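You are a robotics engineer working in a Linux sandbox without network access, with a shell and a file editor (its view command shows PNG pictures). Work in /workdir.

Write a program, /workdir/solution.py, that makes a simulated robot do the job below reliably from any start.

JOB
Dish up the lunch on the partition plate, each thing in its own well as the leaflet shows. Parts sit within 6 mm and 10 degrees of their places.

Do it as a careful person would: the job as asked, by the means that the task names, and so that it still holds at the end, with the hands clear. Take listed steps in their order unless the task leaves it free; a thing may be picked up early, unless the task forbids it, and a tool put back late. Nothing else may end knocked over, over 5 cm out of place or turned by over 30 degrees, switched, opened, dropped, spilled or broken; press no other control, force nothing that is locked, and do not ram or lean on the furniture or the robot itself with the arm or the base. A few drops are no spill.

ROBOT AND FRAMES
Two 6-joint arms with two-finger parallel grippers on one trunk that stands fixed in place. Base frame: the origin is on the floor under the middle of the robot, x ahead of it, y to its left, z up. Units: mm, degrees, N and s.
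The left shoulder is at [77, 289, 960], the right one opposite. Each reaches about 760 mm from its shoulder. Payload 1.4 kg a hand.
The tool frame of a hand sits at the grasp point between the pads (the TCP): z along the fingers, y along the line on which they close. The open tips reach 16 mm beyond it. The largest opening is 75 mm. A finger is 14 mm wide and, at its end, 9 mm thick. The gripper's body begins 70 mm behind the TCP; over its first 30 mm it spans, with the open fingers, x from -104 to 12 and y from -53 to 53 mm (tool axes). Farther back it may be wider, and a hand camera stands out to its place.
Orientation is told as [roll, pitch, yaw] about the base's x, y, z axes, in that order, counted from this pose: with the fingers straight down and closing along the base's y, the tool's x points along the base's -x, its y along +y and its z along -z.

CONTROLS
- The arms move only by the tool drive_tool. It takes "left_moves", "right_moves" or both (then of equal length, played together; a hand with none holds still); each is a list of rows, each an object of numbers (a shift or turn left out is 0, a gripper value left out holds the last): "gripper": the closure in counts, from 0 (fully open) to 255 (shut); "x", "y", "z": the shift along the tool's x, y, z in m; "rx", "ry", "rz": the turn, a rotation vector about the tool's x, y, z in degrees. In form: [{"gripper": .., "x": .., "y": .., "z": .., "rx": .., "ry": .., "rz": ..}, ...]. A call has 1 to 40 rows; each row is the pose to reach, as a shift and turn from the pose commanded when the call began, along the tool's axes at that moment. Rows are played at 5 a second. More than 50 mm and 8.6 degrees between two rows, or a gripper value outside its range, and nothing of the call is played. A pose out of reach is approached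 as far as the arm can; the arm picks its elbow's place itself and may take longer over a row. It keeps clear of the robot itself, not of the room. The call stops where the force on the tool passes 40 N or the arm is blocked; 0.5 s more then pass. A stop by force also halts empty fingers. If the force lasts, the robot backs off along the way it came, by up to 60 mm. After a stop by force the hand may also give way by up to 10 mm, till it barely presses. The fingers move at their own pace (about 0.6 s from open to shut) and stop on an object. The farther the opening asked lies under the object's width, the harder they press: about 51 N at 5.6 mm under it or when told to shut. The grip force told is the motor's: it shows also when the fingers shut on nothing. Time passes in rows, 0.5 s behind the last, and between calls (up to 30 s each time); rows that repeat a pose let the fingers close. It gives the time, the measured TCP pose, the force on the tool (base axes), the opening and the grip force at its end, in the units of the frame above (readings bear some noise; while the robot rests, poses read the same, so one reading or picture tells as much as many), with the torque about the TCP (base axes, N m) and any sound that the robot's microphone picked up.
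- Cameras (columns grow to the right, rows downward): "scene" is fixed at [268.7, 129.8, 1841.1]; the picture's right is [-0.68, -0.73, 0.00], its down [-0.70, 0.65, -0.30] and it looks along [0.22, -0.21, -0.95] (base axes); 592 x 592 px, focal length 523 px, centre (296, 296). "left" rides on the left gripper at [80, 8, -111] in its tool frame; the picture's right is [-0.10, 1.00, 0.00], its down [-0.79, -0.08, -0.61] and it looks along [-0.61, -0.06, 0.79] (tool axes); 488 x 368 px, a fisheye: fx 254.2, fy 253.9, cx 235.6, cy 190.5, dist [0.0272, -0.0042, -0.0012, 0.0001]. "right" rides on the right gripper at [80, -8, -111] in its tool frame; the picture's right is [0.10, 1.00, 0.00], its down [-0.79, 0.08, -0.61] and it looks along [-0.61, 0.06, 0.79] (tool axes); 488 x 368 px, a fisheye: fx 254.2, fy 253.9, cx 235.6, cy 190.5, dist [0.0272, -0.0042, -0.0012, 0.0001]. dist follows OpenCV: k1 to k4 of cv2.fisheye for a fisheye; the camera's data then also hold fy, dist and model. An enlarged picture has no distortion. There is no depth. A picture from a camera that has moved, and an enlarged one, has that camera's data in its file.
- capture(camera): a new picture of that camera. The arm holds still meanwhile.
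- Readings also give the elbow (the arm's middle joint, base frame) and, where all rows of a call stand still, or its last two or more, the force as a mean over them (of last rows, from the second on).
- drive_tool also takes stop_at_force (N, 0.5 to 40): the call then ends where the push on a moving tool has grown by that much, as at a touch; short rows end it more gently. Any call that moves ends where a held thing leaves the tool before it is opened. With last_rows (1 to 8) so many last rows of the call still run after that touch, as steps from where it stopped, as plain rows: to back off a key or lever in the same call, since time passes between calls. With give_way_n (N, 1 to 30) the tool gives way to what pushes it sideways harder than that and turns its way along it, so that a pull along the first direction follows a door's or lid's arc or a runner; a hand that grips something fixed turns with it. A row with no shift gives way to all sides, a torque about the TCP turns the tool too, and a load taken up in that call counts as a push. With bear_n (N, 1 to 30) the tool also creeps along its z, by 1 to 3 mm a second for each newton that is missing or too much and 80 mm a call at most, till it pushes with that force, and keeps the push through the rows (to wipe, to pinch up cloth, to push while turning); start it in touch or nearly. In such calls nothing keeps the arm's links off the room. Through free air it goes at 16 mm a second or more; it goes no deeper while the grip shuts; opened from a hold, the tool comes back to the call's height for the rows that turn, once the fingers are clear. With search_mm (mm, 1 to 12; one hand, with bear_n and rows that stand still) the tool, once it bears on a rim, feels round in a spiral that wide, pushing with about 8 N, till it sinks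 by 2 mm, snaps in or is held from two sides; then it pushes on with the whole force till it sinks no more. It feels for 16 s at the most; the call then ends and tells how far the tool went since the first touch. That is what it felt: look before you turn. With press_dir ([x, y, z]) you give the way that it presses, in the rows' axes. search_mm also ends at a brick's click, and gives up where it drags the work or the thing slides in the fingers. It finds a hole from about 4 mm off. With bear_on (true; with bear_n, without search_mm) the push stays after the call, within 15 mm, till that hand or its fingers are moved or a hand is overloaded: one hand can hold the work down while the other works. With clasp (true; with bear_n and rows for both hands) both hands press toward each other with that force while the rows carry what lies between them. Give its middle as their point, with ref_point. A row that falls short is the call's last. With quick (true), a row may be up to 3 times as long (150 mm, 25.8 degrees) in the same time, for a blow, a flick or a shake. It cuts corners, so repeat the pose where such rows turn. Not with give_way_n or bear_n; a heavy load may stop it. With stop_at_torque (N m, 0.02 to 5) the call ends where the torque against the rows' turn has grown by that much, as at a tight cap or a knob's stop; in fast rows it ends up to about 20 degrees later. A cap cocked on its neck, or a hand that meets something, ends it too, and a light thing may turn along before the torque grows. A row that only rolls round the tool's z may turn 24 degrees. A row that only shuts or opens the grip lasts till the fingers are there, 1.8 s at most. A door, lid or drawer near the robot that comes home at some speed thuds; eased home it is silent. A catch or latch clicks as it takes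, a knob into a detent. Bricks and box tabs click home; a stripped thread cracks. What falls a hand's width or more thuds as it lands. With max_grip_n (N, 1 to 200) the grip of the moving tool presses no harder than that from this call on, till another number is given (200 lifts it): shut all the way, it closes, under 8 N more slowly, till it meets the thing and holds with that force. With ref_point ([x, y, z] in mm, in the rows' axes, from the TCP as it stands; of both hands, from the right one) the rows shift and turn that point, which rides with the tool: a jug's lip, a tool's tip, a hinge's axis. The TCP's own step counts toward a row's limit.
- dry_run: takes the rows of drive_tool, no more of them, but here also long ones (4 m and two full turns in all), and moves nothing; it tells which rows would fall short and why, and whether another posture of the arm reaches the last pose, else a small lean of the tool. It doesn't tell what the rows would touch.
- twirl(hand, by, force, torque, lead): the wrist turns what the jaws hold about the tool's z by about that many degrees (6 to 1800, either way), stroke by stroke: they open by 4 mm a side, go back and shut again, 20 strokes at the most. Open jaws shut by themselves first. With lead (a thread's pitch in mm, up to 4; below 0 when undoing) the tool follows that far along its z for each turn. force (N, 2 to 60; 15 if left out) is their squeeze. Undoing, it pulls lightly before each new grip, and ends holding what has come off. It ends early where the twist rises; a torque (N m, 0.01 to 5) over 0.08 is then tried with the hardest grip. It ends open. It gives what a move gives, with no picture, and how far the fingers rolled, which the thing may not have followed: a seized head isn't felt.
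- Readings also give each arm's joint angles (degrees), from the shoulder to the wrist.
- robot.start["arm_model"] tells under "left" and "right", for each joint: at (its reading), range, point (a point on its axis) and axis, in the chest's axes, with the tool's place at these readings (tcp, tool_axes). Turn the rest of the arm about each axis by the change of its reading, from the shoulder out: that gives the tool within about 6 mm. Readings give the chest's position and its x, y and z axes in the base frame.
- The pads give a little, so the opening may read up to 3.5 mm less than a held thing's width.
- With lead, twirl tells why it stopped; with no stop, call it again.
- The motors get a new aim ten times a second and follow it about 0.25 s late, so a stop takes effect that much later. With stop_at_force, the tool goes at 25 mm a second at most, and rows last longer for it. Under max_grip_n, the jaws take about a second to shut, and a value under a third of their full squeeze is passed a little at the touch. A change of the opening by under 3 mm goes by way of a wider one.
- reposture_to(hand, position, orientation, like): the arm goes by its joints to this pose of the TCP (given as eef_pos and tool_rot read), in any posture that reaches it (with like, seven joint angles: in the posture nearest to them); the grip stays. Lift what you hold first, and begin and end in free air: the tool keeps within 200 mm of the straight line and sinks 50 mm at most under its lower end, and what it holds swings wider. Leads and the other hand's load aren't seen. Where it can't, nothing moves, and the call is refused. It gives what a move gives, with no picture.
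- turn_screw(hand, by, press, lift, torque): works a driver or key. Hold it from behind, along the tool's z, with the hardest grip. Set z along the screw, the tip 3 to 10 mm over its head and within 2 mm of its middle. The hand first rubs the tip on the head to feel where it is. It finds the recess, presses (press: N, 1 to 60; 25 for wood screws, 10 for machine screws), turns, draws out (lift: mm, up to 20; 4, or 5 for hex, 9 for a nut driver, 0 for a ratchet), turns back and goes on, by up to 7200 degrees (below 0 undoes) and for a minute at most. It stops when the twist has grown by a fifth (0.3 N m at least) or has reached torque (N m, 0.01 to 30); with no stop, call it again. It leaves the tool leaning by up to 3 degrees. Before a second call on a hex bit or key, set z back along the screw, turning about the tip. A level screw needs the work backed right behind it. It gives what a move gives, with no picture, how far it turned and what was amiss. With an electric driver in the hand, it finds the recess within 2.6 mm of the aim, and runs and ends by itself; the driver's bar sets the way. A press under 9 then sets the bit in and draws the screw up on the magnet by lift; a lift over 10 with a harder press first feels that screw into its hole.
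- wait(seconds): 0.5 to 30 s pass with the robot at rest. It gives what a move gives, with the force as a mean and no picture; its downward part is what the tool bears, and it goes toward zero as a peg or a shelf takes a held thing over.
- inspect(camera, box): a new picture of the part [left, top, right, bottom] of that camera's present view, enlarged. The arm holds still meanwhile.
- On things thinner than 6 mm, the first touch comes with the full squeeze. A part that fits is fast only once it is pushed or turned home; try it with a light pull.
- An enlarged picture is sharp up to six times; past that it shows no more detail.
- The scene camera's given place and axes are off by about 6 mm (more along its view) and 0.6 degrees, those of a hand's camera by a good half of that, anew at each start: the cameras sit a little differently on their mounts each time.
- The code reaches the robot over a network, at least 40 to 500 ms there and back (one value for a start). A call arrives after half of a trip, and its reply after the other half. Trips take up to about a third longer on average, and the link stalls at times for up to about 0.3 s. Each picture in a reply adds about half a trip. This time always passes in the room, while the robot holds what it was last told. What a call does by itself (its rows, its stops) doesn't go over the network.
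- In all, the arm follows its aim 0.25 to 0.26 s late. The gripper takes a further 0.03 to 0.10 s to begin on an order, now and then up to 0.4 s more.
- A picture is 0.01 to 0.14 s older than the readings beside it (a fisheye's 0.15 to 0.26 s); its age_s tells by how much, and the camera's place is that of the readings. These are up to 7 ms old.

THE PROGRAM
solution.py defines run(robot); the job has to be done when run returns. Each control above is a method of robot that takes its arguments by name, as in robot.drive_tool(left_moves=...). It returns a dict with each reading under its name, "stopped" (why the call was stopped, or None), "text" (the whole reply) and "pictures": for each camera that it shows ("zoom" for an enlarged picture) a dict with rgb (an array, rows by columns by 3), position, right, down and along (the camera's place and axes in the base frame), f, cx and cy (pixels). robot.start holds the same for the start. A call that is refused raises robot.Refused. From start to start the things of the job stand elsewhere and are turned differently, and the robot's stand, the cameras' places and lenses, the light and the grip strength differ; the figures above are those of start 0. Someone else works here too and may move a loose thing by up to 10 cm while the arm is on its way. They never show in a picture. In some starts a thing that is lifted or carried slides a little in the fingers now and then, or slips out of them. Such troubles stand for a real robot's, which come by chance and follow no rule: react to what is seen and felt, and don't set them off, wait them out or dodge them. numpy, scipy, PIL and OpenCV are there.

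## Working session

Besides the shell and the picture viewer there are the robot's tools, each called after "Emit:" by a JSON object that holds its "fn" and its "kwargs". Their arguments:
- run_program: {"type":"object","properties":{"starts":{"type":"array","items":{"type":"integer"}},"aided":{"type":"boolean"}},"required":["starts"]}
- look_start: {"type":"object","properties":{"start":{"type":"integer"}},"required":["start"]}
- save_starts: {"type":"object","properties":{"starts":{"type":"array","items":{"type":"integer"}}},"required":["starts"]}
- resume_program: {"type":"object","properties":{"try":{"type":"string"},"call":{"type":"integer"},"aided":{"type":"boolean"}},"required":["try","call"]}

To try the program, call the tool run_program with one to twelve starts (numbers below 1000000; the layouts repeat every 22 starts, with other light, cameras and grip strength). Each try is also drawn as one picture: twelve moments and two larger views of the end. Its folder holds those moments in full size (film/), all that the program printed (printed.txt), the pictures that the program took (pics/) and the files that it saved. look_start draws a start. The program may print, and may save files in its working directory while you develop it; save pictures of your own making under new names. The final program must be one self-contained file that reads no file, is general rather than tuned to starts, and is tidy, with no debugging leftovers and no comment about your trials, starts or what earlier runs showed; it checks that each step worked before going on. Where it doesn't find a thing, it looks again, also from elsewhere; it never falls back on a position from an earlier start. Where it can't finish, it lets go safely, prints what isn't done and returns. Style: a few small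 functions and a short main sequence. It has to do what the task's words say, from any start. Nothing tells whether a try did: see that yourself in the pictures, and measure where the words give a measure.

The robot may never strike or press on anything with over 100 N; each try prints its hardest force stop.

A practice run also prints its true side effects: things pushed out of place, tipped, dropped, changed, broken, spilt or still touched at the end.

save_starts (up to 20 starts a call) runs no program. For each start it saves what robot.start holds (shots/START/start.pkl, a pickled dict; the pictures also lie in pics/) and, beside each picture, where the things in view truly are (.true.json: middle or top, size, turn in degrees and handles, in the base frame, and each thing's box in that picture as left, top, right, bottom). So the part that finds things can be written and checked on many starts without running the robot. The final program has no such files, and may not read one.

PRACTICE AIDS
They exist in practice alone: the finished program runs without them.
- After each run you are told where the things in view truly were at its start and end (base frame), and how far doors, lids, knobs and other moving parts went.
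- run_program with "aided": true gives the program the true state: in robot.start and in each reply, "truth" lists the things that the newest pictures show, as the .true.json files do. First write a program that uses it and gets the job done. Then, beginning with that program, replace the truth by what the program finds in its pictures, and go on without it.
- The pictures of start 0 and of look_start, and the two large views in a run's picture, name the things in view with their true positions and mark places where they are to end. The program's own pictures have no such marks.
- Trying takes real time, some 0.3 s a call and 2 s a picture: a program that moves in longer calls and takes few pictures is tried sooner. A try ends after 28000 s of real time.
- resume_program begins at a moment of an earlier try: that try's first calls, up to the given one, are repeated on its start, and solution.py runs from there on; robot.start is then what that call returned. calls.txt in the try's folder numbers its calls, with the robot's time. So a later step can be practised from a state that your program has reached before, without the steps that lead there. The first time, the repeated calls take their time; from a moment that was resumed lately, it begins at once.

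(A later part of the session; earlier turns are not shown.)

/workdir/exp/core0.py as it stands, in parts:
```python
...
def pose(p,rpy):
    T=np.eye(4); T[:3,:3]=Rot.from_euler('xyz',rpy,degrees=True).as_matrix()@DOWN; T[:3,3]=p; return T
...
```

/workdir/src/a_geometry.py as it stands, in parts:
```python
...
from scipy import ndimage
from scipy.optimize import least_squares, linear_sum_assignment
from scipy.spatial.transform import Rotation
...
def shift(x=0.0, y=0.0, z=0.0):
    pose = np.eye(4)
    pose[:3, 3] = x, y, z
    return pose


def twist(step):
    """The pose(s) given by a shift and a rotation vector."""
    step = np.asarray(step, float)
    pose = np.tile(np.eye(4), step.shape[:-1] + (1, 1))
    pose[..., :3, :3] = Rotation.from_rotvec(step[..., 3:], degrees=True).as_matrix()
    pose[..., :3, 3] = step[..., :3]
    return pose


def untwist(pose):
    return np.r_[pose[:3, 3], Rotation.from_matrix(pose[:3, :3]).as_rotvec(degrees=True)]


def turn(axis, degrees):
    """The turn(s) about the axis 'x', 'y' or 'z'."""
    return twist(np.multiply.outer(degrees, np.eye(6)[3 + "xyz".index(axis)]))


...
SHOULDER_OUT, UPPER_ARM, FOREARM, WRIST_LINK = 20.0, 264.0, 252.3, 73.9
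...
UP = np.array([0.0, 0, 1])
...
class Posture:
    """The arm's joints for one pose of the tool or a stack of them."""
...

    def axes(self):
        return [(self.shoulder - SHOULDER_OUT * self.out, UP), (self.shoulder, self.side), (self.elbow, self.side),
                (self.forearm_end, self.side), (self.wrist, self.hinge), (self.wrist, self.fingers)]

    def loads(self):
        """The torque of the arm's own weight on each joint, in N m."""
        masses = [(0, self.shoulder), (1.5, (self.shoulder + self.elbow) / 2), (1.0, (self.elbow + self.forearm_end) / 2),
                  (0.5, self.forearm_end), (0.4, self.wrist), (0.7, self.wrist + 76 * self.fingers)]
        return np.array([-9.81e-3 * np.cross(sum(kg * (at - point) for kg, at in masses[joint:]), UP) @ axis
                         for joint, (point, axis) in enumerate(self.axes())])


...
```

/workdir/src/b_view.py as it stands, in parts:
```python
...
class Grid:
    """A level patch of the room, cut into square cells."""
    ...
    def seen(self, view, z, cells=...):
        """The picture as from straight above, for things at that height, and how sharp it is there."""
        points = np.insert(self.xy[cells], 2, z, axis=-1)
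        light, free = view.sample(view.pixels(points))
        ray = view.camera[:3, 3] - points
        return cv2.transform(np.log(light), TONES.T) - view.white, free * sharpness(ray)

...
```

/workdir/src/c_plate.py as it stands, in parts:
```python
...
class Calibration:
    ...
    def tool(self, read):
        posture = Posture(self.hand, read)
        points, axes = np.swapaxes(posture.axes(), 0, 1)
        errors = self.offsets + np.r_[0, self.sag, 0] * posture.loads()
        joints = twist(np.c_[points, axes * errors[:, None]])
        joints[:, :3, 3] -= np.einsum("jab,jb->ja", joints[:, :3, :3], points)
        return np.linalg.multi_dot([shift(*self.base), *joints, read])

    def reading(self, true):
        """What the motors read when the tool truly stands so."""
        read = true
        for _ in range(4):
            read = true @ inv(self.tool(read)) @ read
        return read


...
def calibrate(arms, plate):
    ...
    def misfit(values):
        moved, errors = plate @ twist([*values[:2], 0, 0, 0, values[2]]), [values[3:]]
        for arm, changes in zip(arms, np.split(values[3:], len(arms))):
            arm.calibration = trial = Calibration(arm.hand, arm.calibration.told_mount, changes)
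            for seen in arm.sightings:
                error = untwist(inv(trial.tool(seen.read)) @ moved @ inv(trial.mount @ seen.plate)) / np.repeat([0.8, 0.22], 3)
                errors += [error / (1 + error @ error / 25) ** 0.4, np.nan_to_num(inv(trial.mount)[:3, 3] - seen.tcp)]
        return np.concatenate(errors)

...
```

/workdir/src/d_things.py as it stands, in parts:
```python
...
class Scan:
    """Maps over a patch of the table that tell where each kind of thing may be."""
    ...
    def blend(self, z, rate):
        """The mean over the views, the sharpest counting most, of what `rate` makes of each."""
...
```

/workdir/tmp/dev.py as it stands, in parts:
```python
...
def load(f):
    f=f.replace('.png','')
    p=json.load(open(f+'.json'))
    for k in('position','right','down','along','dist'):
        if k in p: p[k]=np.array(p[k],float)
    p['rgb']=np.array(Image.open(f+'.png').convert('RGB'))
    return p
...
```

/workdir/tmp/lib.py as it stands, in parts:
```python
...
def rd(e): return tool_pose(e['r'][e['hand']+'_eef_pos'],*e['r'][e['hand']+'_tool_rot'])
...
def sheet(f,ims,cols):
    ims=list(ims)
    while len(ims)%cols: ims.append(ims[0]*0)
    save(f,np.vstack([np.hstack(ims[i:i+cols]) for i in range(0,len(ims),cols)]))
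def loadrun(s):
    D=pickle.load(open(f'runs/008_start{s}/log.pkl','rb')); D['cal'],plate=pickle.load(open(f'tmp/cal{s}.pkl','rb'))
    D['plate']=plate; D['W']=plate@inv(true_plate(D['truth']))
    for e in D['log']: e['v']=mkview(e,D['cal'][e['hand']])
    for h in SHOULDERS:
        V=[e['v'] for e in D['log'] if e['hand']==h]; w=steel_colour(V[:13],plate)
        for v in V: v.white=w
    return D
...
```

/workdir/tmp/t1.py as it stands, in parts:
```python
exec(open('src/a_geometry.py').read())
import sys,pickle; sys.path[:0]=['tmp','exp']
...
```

View /workdir/start0/pics/000_scene.png

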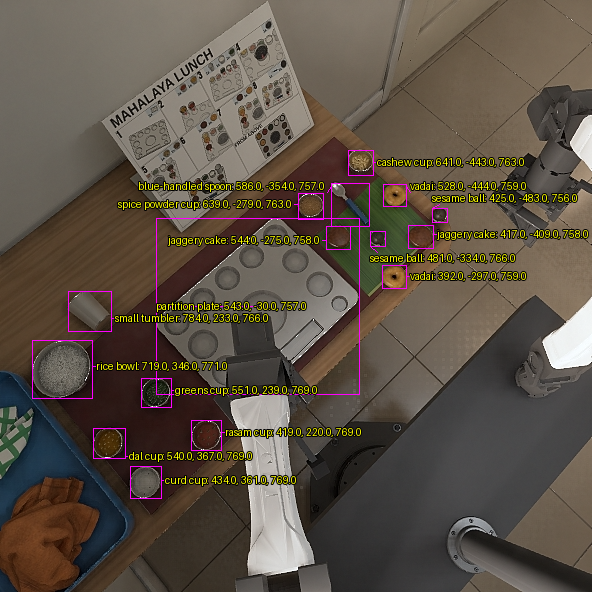

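```bash
cd /workdir; cat tmp/t15.py; python3 -c "import scipy,cv2,numpy;print(scipy.__version__,cv2.__version__,numpy.__version__)"; rm -f tmp/inst.pkl tmp/sets.pkl tmp/fit_006*; cat > tmp/t20.py <<'E'
exec(open('tmp/lib.py').read())
ims=[]
for s in (0,2,7,9,6,11):
    D=loadrun(s); V=[e['v'] for e in D['log'] if e['tag'] in('survey',)]
    sc=Scan(V,Grid((150,-620),(900,760)))
    m=np.stack([sc.blend(740,lambda tone,free:(tone[...,k],free)) for k in range(3)],-1)
    rgb=np.exp(m@inv(TONES))*170-15
    ims.append(rgb[::-1,::-1])
    if s==0: print([ (e['hand'],e['r'][e['hand']+'_eef_pos'],e['r'][e['hand']+'_tool_rot']) for e in D['log'] if e['tag']=='survey']); print(D['truth'][:3]); print([t for t in D['truth'] if 'sesame' in t['name'] or 'spoon' in t['name'] or 'rice' in t['name'] or 'tumb' in t['name']])
sheet('tmp/a.png',[cv2.resize(i,None,fx=1.5,fy=1.5) for i in ims],2)
E
OMP_NUM_THREADS=1 python3 tmp/t20.py; ls runs; grep -l 570 runs/*/printed.txt
```

```text
exec(open('tmp/lib.py').read())
ims=[]
for s in (2,7,9,11):
    D=loadrun(s); V=[e['v'] for e in D['log'] if e['tag']=='survey']
    g=Grid((150,-620),(900,720),2.)
    for z in (740,785):
        T,W=zip(*[g.seen(v,z) for v in V]); T=np.array(T); W=np.clip(np.array(W),0,None)**2
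        m=(T*W[...,None]).sum(0)/(W.sum(0)[...,None]+1e-20)
        ims.append((np.exp(m@inv(TONES))-15)[::-1,::-1]*1.15)
sheet('tmp/a.png',ims,2)
1.16.1 4.12.0 2.3.5
[('left', [300.3, 368.2, 899.5], [0.0, -0.2, -0.1]), ('left', [430.7, 371.5, 900.9], [-0.3, -0.2, -0.2]), ('left', [559.3, 371.4, 899.1], [0.3, -19.5, -0.2]), ('left', [561.8, 148.2, 899.7], [-0.4, -20.1, 0.3]), ('left', [429.6, 131.7, 898.0], [0.3, 0.0, -0.1]), ('left', [300.7, 128.0, 901.3], [0.2, 0.0, -0.1]), ('right', [301.3, -370.7, 900.2], [0.0, -0.5, 0.0]), ('right', [430.1, -370.6, 899.1], [0.1, -0.1, 0.1]), ('right', [561.0, -371.7, 901.1], [-0.4, -20.2, 0.0]), ('right', [558.4, -147.8, 900.0], [0.6, -19.6, -0.2]), ('right', [430.4, -131.7, 900.7], [-0.6, 0.3, 0.3]), ('right', [299.4, -128.6, 898.4], [0.0, -0.1, -0.2])]
[{'name': 'partition plate', 'centre': [543.0, -30.0, 757.0], 'size': [360.0, 270.0, 14.0], 'yaw': -90.0, 'tilt': 0, 'foot_top_z': [750.0, 764.0]}, {'name': 'dal cup', 'centre': [540.0, 367.0, 769.0], 'size': [57.0, 56.0, 38.0], 'yaw': 5.0, 'tilt': 0, 'foot_top_z': [750.0, 788.0]}, {'name': 'rasam cup', 'centre': [419.0, 220.0, 769.0], 'size': [57.0, 56.0, 38.0], 'yaw': 176.0, 'tilt': 0, 'foot_top_z': [750.0, 788.0]}]
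[{'name': 'small tumbler', 'centre': [784.0, 233.0, 766.0], 'size': [58.0, 57.0, 75.0], 'yaw': -43.0, 'tilt': 85, 'foot_top_z': [731.0, 800.0]}, {'name': 'rice bowl', 'centre': [719.0, 346.0, 771.0], 'size': [116.0, 113.0, 42.0], 'yaw': -173.0, 'tilt': 0, 'foot_top_z': [750.0, 792.0]}, {'name': 'sesame ball', 'centre': [425.0, -483.0, 756.0], 'size': [34.0, 34.0, 32.0], 'yaw': -62.0, 'tilt': 0, 'foot_top_z': [740.0, 772.0]}, {'name': 'sesame ball', 'centre': [481.0, -334.0, 766.0], 'size': [34.0, 34.0, 32.0], 'yaw': -97.0, 'tilt': 0, 'foot_top_z': [750.0, 782.0]}, {'name': 'blue-handled spoon', 'centre': [586.0, -354.0, 757.0], 'size': [128.0, 28.0, 15.0], 'yaw': 173.0, 'tilt': 0, 'foot_top_z': [750.0, 765.0]}]
002_start1
003_start16
004_start16
005_start10
005_start13
006_start16
006_start8
007_start13
008_start0
008_start11
008_start2
008_start6
008_start7
008_start9
009_start0
010_start0
```

View /workdir/tmp/a.png

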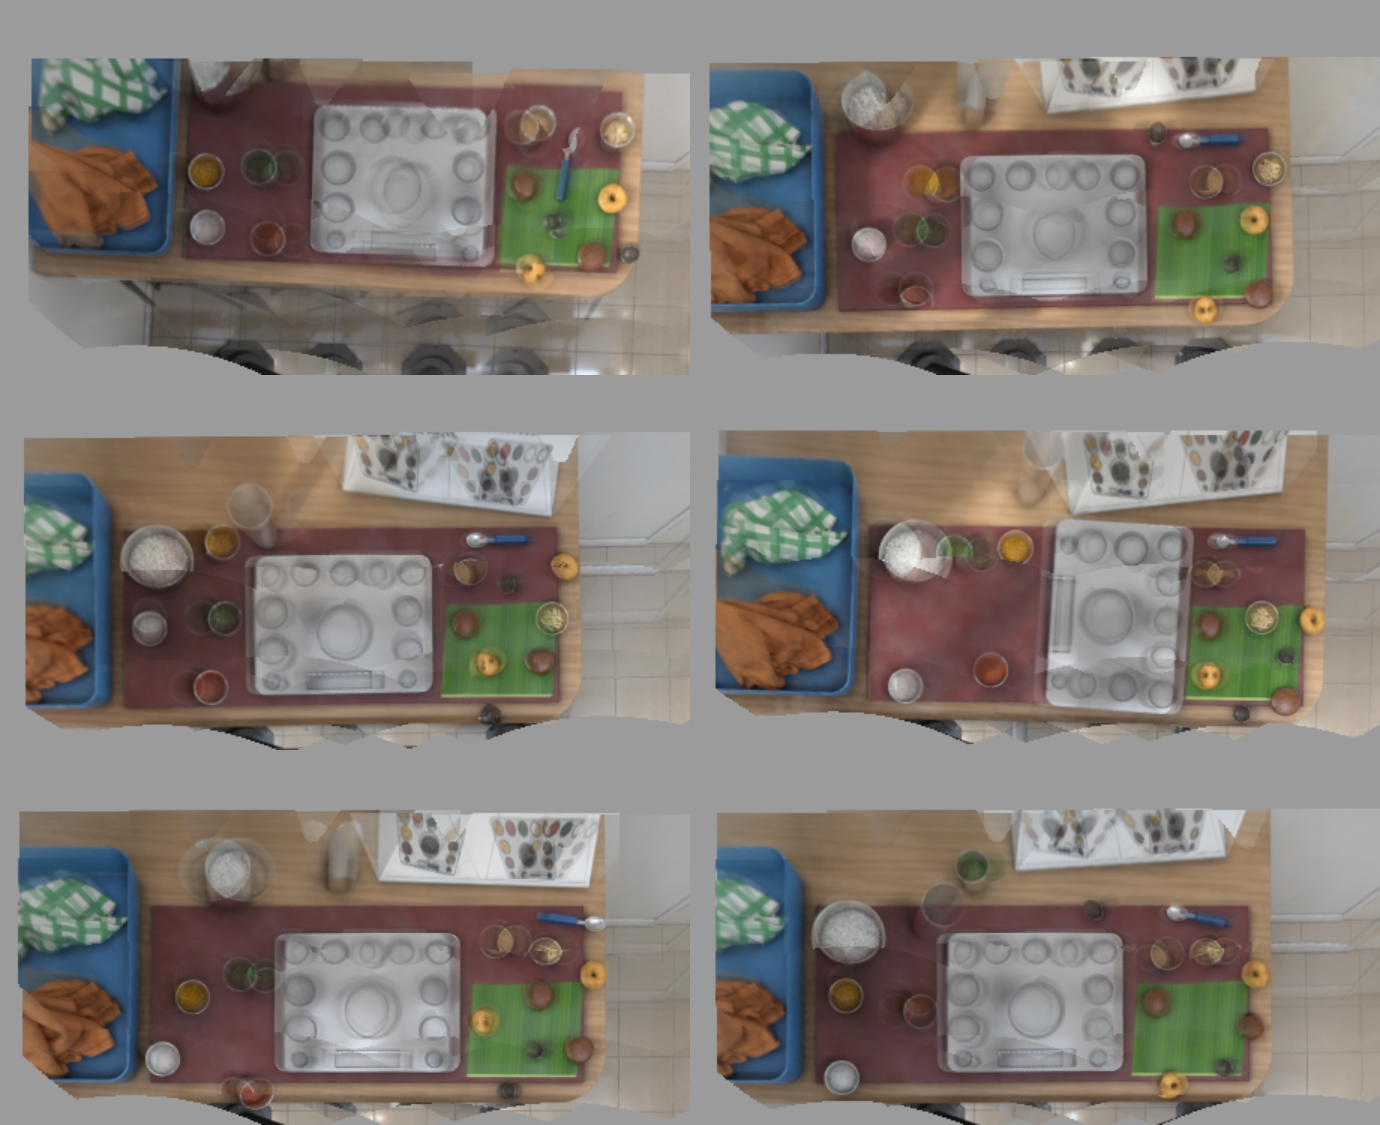

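```bash
cd /workdir; cat exp/e3.py; head -c 1500 runs/008_start0/printed.txt; for d in runs/00[1-7]*; do echo $d; grep -v '^$' $d/printed.txt | head -5 | cut -c1-220; done; python3 - <<'E'
import pickle,numpy as np
for s in range(20):
    d=pickle.load(open(f'shots/{s}/start.pkl','rb')); print(s,d['left_eef_pos'],d['left_tool_rot'],d['right_eef_pos'],d['right_tool_rot'],list(d['pictures']))
print(d.keys())
E
```

```text
def run(robot):
    TR=robot.start['truth']
    P=np.array([t for t in TR if 'plate' in t['name']][0]['centre'])
    A={h:Arm(robot,h) for h in BASE}
    log=[]
    park={'left':pose([250,380,960],[0,0,0]),'right':pose([250,-380,960],[0,0,0])}
    def shot(h,G,tag,grip=0,**kw):
        r=A[h].move(G,hold=2,grip=grip)
        if r['stopped']: print(tag,r['stopped'])
        c=robot.capture(camera=h)
        log.append(dict(hand=h,tag=tag,G=G,r=r,pic=c['pictures'][h],truth=c.get('truth'),**kw))
    def ok(h,G):
        q,d=ik(h,G); return q is not None and d<508 and abs(q[5])<110 and abs(q[3])<85 and abs(q[4])<70
    for h in A: A[h].move(park[h])
    for h,a in A.items():
        s=1 if h=='left' else -1
        a.r=robot.wait(seconds=0.5)
        for x,y,t in [(300,370,0),(430,370,0),(560,370,20),(560,150,20),(430,130,0),(300,130,0)]:
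            shot(h,pose([x,s*y,900],[0,-t,0]),'survey',255)
        az=np.degrees(np.arctan2(P[1]-s*300,P[0]-60))
        for dx,dz,t,yaw in [(-30,110,0,0),(-30,90,0,80),(-30,90,0,-80),(20,70,30,0),(-40,80,-15,40),(0,80,20,-45),(-110,120,0,0)]:
            u=np.array([np.cos(np.radians(az)),np.sin(np.radians(az)),0])
            G=pose(P+u*dx+[0,0,dz],[0,-t,az+yaw])
            for i in range(30):
                if ok(h,G): shot(h,G,'cal'); break
                G[:3,3]-=8*u
        for t in TR:
            c=np.array(t['centre'])
            if 'plate' in t['name'] or c[1]*s<0: continue
            az=np.degrees(np.arctan2(c[1]-s*300,c[0]-60)); first=True
            for back in (100,55):
              for th in range(0,60,5):
                G=pose(c,[0,-th,az+(70*np.sign(-az) if c[0]<280 else 0)]); G[:3,3]+=[0,0,15]; G[:3,3]-=G[:3,2]*back+[0,0,-th*.3]
                if c[0]<280: G[:3,3]+=[25,0,20]
                if ok(h,G):
                    if first:
                        for X in (a.T(),G):
                            X=X.copy(); X[2,3]=max(X[2,3],885)
                            while not ok(h,X) and X[0,3]>300: X[0,3]-=5
                            a.move(X)
                    first=False
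                    shot(h,G,'hover',thing=t); break
        X=a.T(); X[2,3]=890; X[0,3]=min(X[0,3]-30,500) if X[0,3]>400 else X[0,3]; a.move(X)
        a.move(park[h])
    pickle.dump(dict(log=log,truth=TR,start=dict(robot.start)),open('log.pkl','wb'))
    print('\n'*3000)
cal stopped in row 5 (right hand): the arm was blocked; the commanded pose is now the measured one
cal stopped in row 2 (right hand): the force on the tool passed its limit at 82 N (the readings are from after the stop); the commanded pose is now the measured one
cal stopped in row 10 (right hand): the arm was blocked; the commanded pose is now the measured one
cal stopped in row 3 (right hand): the arm was blocked; the commanded pose is now the measured one













































































































































































































































































































































































































































































































































































































































































































































































































































































































































































































































































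runs/002_start1
runs/003_start16
[{'name': 'partition plate', 'centre': [440.0, -30.0, 757.0], 'size': [360.0, 270.0, 14.0], 'yaw': -90.0, 'tilt': 0, 'foot_top_z': [750.0, 764.0]}, {'name': 'dal cup', 'centre': [448.0, 345.0, 769.0], 'size': [57.0, 56.0
{'position': array([  37.2,  -72.4, 2158.3]), 'right': array([ 0.0769, -0.997 ,  0.    ]), 'down': array([-0.9658, -0.0745, -0.2483]), 'along': array([ 0.2475,  0.0191, -0.9687]), 'f': 1686.4, 'cx': 36.4, 'cy': 674.0, 'a
{'position': array([  37.2,  -72.4, 2158.3]), 'right': array([ 0.0769, -0.997 ,  0.    ]), 'down': array([-0.9658, -0.0745, -0.2483]), 'along': array([ 0.2475,  0.0191, -0.9687]), 'f': 4384.5, 'cx': 65.1, 'cy': 1737.5, '
{'position': array([  37.2,  -72.4, 2158.3]), 'right': array([ 0.0769, -0.997 ,  0.    ]), 'down': array([-0.9658, -0.0745, -0.2483]), 'along': array([ 0.2475,  0.0191, -0.9687]), 'f': 4384.5, 'cx': -290.1, 'cy': 1737.5,
{'position': array([  37.2,  -72.4, 2158.3]), 'right': array([ 0.0769, -0.997 ,  0.    ]), 'down': array([-0.9658, -0.0745, -0.2483]), 'along': array([ 0.2475,  0.0191, -0.9687]), 'f': 4384.5, 'cx': -763.7, 'cy': 1737.5,
runs/004_start16
0.8496344089508057 dict_keys(['stopped', 'text', 'clock', 'left_eef_pos', 'left_tool_rot', 'left_contact_force', 'left_torque', 'left_grip_width', 'left_grasp_force', 'left_joint angles', 'left_elbow', 'right_eef_pos', '
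clock: 2.3
left_eef_pos: [265.8, 384.2, 962.1]
left_tool_rot: [-0.1, 0.2, -0.2]
left_contact_force: [0.1, -0.3, -0.2]
runs/005_start10
{'name': 'partition plate', 'centre': [490.0, 70.0, 757.0], 'size': [360.0, 270.0, 14.0], 'yaw': -90.0, 'tilt': 0, 'foot_top_z': [750.0, 764.0]}
{'name': 'dal cup', 'centre': [541.0, 469.0, 769.0], 'size': [57.0, 56.0, 38.0], 'yaw': -155.0, 'tilt': 0, 'foot_top_z': [750.0, 788.0]}
{'name': 'rasam cup', 'centre': [369.0, 320.0, 769.0], 'size': [57.0, 56.0, 38.0], 'yaw': 5.0, 'tilt': 0, 'foot_top_z': [750.0, 788.0]}
{'name': 'greens cup', 'centre': [493.0, 298.0, 769.0], 'size': [57.0, 56.0, 38.0], 'yaw': -77.0, 'tilt': 0, 'foot_top_z': [750.0, 788.0]}
{'name': 'curd cup', 'centre': [380.0, 458.0, 769.0], 'size': [57.0, 56.0, 38.0], 'yaw': -46.0, 'tilt': 0, 'foot_top_z': [750.0, 788.0]}
runs/005_start13
{'name': 'partition plate', 'centre': [390.0, -30.0, 757.0], 'size': [360.0, 270.0, 14.0], 'yaw': -90.0, 'tilt': 0, 'foot_top_z': [750.0, 764.0]}
{'name': 'dal cup', 'centre': [622.0, 93.0, 759.0], 'size': [57.0, 56.0, 38.0], 'yaw': 70.0, 'tilt': 0, 'foot_top_z': [740.0, 778.0]}
{'name': 'rasam cup', 'centre': [290.0, 230.0, 769.0], 'size': [57.0, 56.0, 38.0], 'yaw': -90.0, 'tilt': 0, 'foot_top_z': [750.0, 788.0]}
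{'name': 'greens cup', 'centre': [375.0, 349.0, 769.0], 'size': [57.0, 56.0, 38.0], 'yaw': 35.0, 'tilt': 0, 'foot_top_z': [750.0, 788.0]}
{'name': 'curd cup', 'centre': [269.0, 321.0, 769.0], 'size': [57.0, 56.0, 38.0], 'yaw': 13.0, 'tilt': 0, 'foot_top_z': [750.0, 788.0]}
runs/006_start16
left [0.4 0.3 3.1] [0.4 0.1 3.2] [ 0.4 -0.4  0.2] [-40.9  49.9  62.6  60.9   6.  -59. ] [40.9, 49.2, 0.0, 63.1, 60.6, 95.9, -59.0] [-1.5, 0.9, -0.3] None
left [ 0.7  0.1 -0.5] [ 0.7  0.4 -0.6] [ 0.6  0.1 -0.1] [-42.7  57.6  55.   65.9   4.6  72.1] [42.7, 58.7, 0.0, 53.1, 67.3, 94.6, 71.9] [1.0, 0.2, 0.0] None
left [ 0.1 -0.7 -0.4] [-0.  -0.6 -0.8] [-0.1 -0.   0.2] [-31.7  40.5  71.   59.2  -0.6  -3.9] [31.7, 40.6, 0.0, 71.1, 59.0, 89.3, -3.6] [1.0, -1.5, 0.5] None
left [-0.4 -0.5 -0.2] [-0.7 -0.4 -0.3] [0.1 0.1 0.1] [-43.8  41.5  73.9  71.5  -0.6 -44.3] [43.9, 41.5, 0.0, 74.0, 71.3, 89.5, -44.1] [0.5, -0.9, 0.3] None
left [0.4 0.2 1.2] [0.5 0.  1.2] [-0.3  0.1 -0.3] [-42.6  41.9  73.2  64.   29.8  88.1] [42.4, 41.4, 0.0, 73.7, 63.3, 119.6, 87.5] [-1.2, -0.3, 0.1] None
runs/006_start8
left [-0.8 -0.3  3.6] [-0.8 -0.4  3.7] [ 0.1 -0.   0.3] [-40.2  33.3  91.2  48.9   5.9 -59.7] [40.3, 32.8, 0.0, 91.0, 49.5, 95.9, -59.4] [-0.5, 0.2, 0.5] None
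left [ 2.2  1.4 -1.1] [ 2.   1.5 -1.5] [ 0.   0.1 -0.2] [-42.4  40.   87.   51.4   4.6  71.7] [42.0, 40.4, 0.0, 86.9, 51.3, 94.4, 71.1] [1.3, 0.7, -0.3] None
left [ 0.1 -2.  -0.1] [-0.2 -1.9 -0.8] [-0.1 -0.   0. ] [-38.2  49.9  53.9  74.7   3.9  68.2] [38.4, 50.1, 0.0, 53.7, 74.5, 93.9, 68.4] [1.1, -0.5, 0.3] None
left [-0.8  0.4  1.1] [-0.9  0.3  1.1] [0.3 0.1 0.3] [-42.   51.2  65.1  52.6   5.2   4. ] [42.2, 51.1, 0.0, 65.1, 52.9, 95.5, 4.4] [0.9, 0.4, -0.1] None
left [ 2.5 -1.   0.7] [ 2.5 -1.   0.9] [-0.1 -0.2 -0.2] [-29.3  25.   95.5  50.3  -1.   -6.2] [29.2, 25.3, 0.0, 94.8, 50.4, 88.8, -6.5] [0.6, -0.9, -0.2] None
runs/007_start13
[-20.98462865   0.         -17.02647817] (array([ 25.91141299,  46.35000813,  60.90094658,  87.39196186,
       -15.19916644, -44.90207611]), np.float64(473.24766180471556))
[ 0.         20.98462865 72.97352183] (array([ 33.68374772,  47.40335731,  62.78160955,  86.34879715,
       -13.10729389,  37.37719209]), np.float64(469.79769575878066))
0 75.2
0 [320.8, 93.5, 967.7] [-0.3, 0.0, -0.1] [233.9, -489.3, 996.1] [-0.4, 0.2, 0.5] ['scene', 'right', 'left']
1 [302.0, 144.1, 993.9] [0.1, -0.1, -0.1] [299.3, -148.3, 968.4] [0.2, 0.0, 0.2] ['scene', 'right', 'left']
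2 [323.1, 88.5, 967.2] [0.1, -0.3, -0.1] [339.2, -201.6, 967.3] [0.3, 0.0, 0.1] ['scene', 'right', 'left']
3 [343.5, 192.9, 967.7] [0.1, 0.3, -0.1] [319.7, -99.2, 967.6] [-0.1, -0.2, 0.2] ['scene', 'right', 'left']
4 [301.7, 144.7, 967.4] [-0.1, -0.2, -0.1] [268.9, -455.5, 992.0] [-0.6, -0.1, -0.1] ['scene', 'right', 'left']
5 [353.7, 223.5, 967.5] [0.2, -0.2, -0.2] [268.9, -51.5, 991.7] [-0.1, -0.1, 0.1] ['scene', 'right', 'left']
6 [321.7, 93.4, 967.2] [0.1, -0.3, -0.2] [356.5, -255.6, 967.5] [0.2, 0.0, 0.1] ['scene', 'right', 'left']
7 [314.3, 112.2, 995.3] [-0.3, 0.0, -0.1] [297.5, -151.2, 967.5] [0.1, 0.0, 0.1] ['scene', 'right', 'left']
8 [318.8, 99.7, 967.2] [-0.2, 0.0, -0.2] [256.7, -467.3, 966.0] [-0.6, 0.1, -0.2] ['scene', 'right', 'left']
9 [264.3, 69.0, 1011.4] [0.4, 0.1, -0.1] [304.7, -250.8, 991.1] [0.2, 0.0, 0.1] ['scene', 'right', 'left']
10 [342.5, 196.0, 967.4] [-0.2, 0.0, -0.1] [266.8, -456.9, 966.9] [-0.5, -0.1, -0.2] ['scene', 'right', 'left']
11 [305.0, 138.1, 967.2] [0.0, -0.1, -0.1] [307.5, -131.9, 1002.6] [-0.1, -0.2, 0.2] ['scene', 'right', 'left']
12 [254.7, 98.3, 1014.3] [-0.1, 0.1, -0.1] [302.5, -141.1, 996.6] [0.3, 0.0, 0.2] ['scene', 'right', 'left']
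13 [266.2, 60.9, 997.6] [-0.3, 0.1, -0.2] [327.1, -221.8, 998.4] [0.3, -0.2, 0.1] ['scene', 'right', 'left']
14 [264.5, 68.3, 1015.8] [-0.2, 0.0, -0.1] [236.5, -494.3, 966.6] [-0.5, 0.0, -0.1] ['scene', 'right', 'left']
15 [297.7, 150.2, 1015.7] [-0.2, 0.1, -0.2] [252.9, -104.4, 1017.5] [0.1, -0.1, 0.1] ['scene', 'right', 'left']
16 [264.6, 65.9, 967.8] [-0.4, 0.0, -0.2] [309.0, -245.8, 1013.6] [0.2, 0.0, 0.1] ['scene', 'right', 'left']
17 [315.8, 107.7, 967.7] [-0.4, 0.0, -0.2] [336.4, -206.0, 967.6] [0.1, 0.0, 0.1] ['scene', 'right', 'left']
18 [344.5, 192.4, 967.5] [-0.3, 0.0, -0.1] [320.9, -91.8, 967.7] [0.3, 0.0, 0.1] ['scene', 'right', 'left']
19 [271.8, 444.7, 966.1] [0.5, -0.1, 0.2] [307.3, -129.1, 1009.0] [-0.1, 0.3, 0.2] ['scene', 'right', 'left']
dict_keys(['stopped', 'text', 'clock', 'left_eef_pos', 'left_tool_rot', 'left_contact_force', 'left_torque', 'left_grip_width', 'left_grasp_force', 'left_joint angles', 'left_elbow', 'right_eef_pos', 'right_tool_rot', 'right_contact_force', 'right_torque', 'right_grip_width', 'right_grasp_force', 'right_joint angles', 'right_elbow', 'chest position', 'chest axes', 'pictures', 'arm_model'])grep: runs/002_start1/printed.txt: No such file or directory
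```

```bash
cd /workdir; python3 - <<'E'
import re
def sub(f,a,b):
    s=open(f).read(); assert s.count(a)==1,(f,a,s.count(a)); open(f,'w').write(s.replace(a,b))
sub('src/a_geometry.py','from scipy.optimize import least_squares, linear_sum_assignment','from scipy.optimize import least_squares')
sub('src/a_geometry.py','''    pose[..., :3, :3] = Rotation.from_rotvec(step[..., 3:], degrees=True).as_matrix()
''','''    turns = Rotation.from_rotvec(step[..., 3:].reshape(-1, 3), degrees=True)
    pose[..., :3, :3] = turns.as_matrix().reshape(step.shape[:-1] + (3, 3))
''')
sub('src/a_geometry.py','''def turn(axis, degrees):''','''def gap(pose, other):
    """How far two poses are apart, in mm and in degrees."""
    return norm(untwist(inv(pose) @ other).reshape(2, 3), axis=1)


def turn(axis, degrees):''')
sub('src/a_geometry.py','''    def axes(self):
        return [(self.shoulder - SHOULDER_OUT * self.out, UP), (self.shoulder, self.side), (self.elbow, self.side),
                (self.forearm_end, self.side), (self.wrist, self.hinge), (self.wrist, self.fingers)]
''','''    def axes(self):
        """For each joint, a point on its axis and the direction of that."""
        return [(self.shoulder - SHOULDER_OUT * self.out, UP + 0 * self.out), (self.shoulder, self.side),
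                (self.elbow, self.side), (self.forearm_end, self.side), (self.wrist, self.hinge), (self.wrist, self.fingers)]
''')
sub('src/a_geometry.py','''        return np.array([-9.81e-3 * np.cross(sum(kg * (at - point) for kg, at in masses[joint:]), UP) @ axis
                         for joint, (point, axis) in enumerate(self.axes())])
''','''        return [-9.81e-3 * np.sum(sum(kg * (at - point) for kg, at in masses[joint:]) @ np.cross(np.eye(3), UP) * axis, -1)
                for joint, (point, axis) in enumerate(self.axes())]
''')
sub('src/c_plate.py','''        posture = Posture(self.hand, read)
        points, axes = np.swapaxes(posture.axes(), 0, 1)
        errors = self.offsets + np.r_[0, self.sag, 0] * posture.loads()
        joints = twist(np.c_[points, axes * errors[:, None]])
        joints[:, :3, 3] -= np.einsum("jab,jb->ja", joints[:, :3, :3], points)
        return np.linalg.multi_dot([shift(*self.base), *joints, read])
''','''        """Where the tool truly stands when the motors read that pose, or each of a stack."""
        posture, error = Posture(self.hand, read), shift(*self.base)
        for (point, axis), offset, sag, load in zip(posture.axes(), self.offsets, [0, *self.sag, 0], posture.loads()):
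            joint = twist(np.concatenate([point, axis * (offset + sag * load)[..., None]], -1))
            joint[..., :3, 3] -= (joint[..., :3, :3] @ point[..., None])[..., 0]
            error = error @ joint
        return error @ read
''')
sub('src/c_plate.py','''        for _ in range(4):
            read = true @''','''        for _ in range(3):
            read = true @''')
sub('src/c_plate.py','''            for seen in arm.sightings:
                error = untwist(inv(trial.tool(seen.read)) @ moved @ inv(trial.mount @ seen.plate)) / np.repeat([0.8, 0.22], 3)
''','''            for seen, tool in zip(arm.sightings, trial.tool(np.array([seen.read for seen in arm.sightings]))):
                error = untwist(inv(tool) @ moved @ inv(trial.mount @ seen.plate)) / np.repeat([0.8, 0.22], 3)
''')
E
cat > tmp/t21.py <<'E'
exec(open('tmp/lib.py').read())
D=loadrun(0); c=D['cal']['right']; print(c.offsets)
for e in D['log'][-3:]:
    r=rd(e); print(untwist(inv(r)@c.tool(r)), gap(c.reading(c.tool(r)),r))
T=np.array([rd(e) for e in D['log'] if e['hand']=='right']*200); t=time.time(); c.reading(T); print(len(T),time.time()-t)
E
OMP_NUM_THREADS=1 python3 tmp/t21.py; cp tmp/cal2.pkl tmp/cal2.bak; OMP_NUM_THREADS=1 python3 tmp/t4.py
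```

```text
[-2.39  0.94  0.49  7.72  1.92 -1.64]
[ 40.29 -10.66   5.55  -2.44  10.33   0.91] [0.05 0.02]
[ 45.43 -14.84   6.96  -1.67  10.79   0.91] [0.05 0.02]
[ 47.73 -15.33   6.71  -1.63  10.82   0.9 ] [0.06 0.02]
6200 0.0740823745727539
0 8s [-22.39 -17.51   0.     0.     0.    -1.92]
   left 11 [0.18 0.79 0.71 0.25 0.15 0.1 ] [-2.64 -0.32 -0.32  1.57  0.67  2.61] [0.04 0.08 0.51 0.68] [-3.33  0.57  7.22 -0.23  0.14  0.2 ] [-0.15 -0.18  0.05] [0.02 0.08 0.13]
   right 5 [4.93 0.85 1.26 0.04 0.12 0.14] [-2.4   0.92  0.51  7.71  1.91 -1.64] [0.05 0.16 0.74 0.64] [ 0.11  4.69 -2.95 -0.02  0.03 -0.03] [nan nan nan] [nan nan nan]
2 9s [-2.55  9.2   0.    0.    0.    0.99]
   left 12 [0.37 0.57 0.19 0.15 0.11 0.1 ] [ 0.43 -0.31 -0.23  1.25  1.98  3.46] [0.04 0.1  0.53 0.67] [ 0.22 -1.79  0.78  0.09 -0.47 -0.12] [ 0.14 -0.02  0.09] [0.03 0.06 0.06]
   right 12 [0.7  0.43 0.74 0.13 0.09 0.12] [ 1.09 -0.97 -0.01 -1.43  0.14  0.2 ] [0.08 0.08 0.52 0.6 ] [-1.21  0.69  3.59 -0.05  0.04  0.02] [-0.07  0.06  0.06] [0.04 0.06 0.15]
7 8s [3.15 4.3  0.   0.   0.   0.72]
   left 11 [0.4  0.61 0.32 0.15 0.12 0.09] [ 0.19 -0.6  -0.17 -0.59  1.99 -0.35] [0.04 0.09 0.59 0.65] [-1.34  1.84 -6.44 -0.34  0.08  0.21] [0.12 0.01 0.03] [0.03 0.17 0.24]
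   right 11 [0.48 0.44 0.92 0.18 0.13 0.08] [ 1.13 -1.06 -0.13 -2.38 -1.89  0.91] [0.1  0.09 0.5  0.59] [ 0.19 -0.29 -0.06 -0.42  0.17  0.08] [-0.07 -0.01 -0.08] [0.04 0.04 0.09]
9 9s [ 4.76  6.5   0.    0.    0.   -1.68]
   left 9 [0.51 0.53 0.41 0.11 0.1  0.12] [-1.96 -0.03 -1.61 -2.61  2.82 -0.09] [0.05 0.12 0.62 0.65] [-0.94 -2.39 -1.7  -0.26 -0.05  0.02] [-0.   -0.4  -0.15] [0.02 0.04 0.06]
   right 12 [0.27 0.51 0.32 0.07 0.09 0.13] [-2.05 -0.65  0.27 -0.77  1.84  3.01] [0.03 0.07 0.44 0.63] [ 1.58 -1.16  4.28 -0.24 -0.2  -0.06] [ 0.08 -0.28 -0.18] [0.02 0.05 0.1 ]
6 8s [-2.74  2.6   0.    0.    0.   -0.08]
   left 11 [0.51 0.59 0.33 0.09 0.14 0.1 ] [-0.12 -0.57 -0.02 -0.23  0.51  4.47] [0.05 0.09 0.52 0.65] [ 0.92  0.36 -0.97 -0.36 -0.11  0.11] [ 0.07 -0.08 -0.03] [0.04 0.09 0.11]
   right 11 [0.49 0.26 0.17 0.08 0.08 0.08] [-0.43 -0.16 -0.58  0.44  0.42  5.02] [0.03 0.1  0.48 0.62] [-0.55 -0.93 -4.84 -0.22 -0.06  0.29] [ 0.15 -0.08 -0.17] [0.02 0.03 0.09]
11 8s [-1.98  1.44  0.    0.    0.    0.22]
   left 11 [0.39 0.46 0.28 0.1  0.1  0.1 ] [-0.17 -0.21 -0.35  0.34  1.2   0.29] [0.03 0.09 0.52 0.65] [-4.37  0.97 -0.36  0.08 -0.05  0.17] [ 0.03 -0.13 -0.08] [0.02 0.04 0.08]
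   right 11 [0.61 0.19 0.45 0.13 0.13 0.09] [ 0.27 -0.95  0.08 -0.72 -0.33 -0.42] [0.08 0.11 0.53 0.6 ] [-3.12  5.89  1.88 -0.36  0.14  0.26] [0.04 0.08 0.07] [0.03 0.09 0.08]/workdir/tmp/t4.py:18: RuntimeWarning: Mean of empty slice
  c=a.calibration; E=np.array([untwist(inv(c.tool(x.read))@plate@inv(c.mount@x.plate)) for x in a.sightings]); print('  ',a.hand,len(E),np.median(abs(E),0),c.offsets,c.sag,untwist(inv(c.told_mount)@c.mount),np.nanmean([inv(c.mount)[:3,3]-x.tcp for x in a.sightings],0),np.nanstd([x.tcp for x in a.sightings],0))
numpy/lib/_nanfunctions_impl.py:2015: RuntimeWarning: Degrees of freedom <= 0 for slice.
  var = nanvar(a, axis=axis, dtype=dtype, out=out, ddof=ddof,
```

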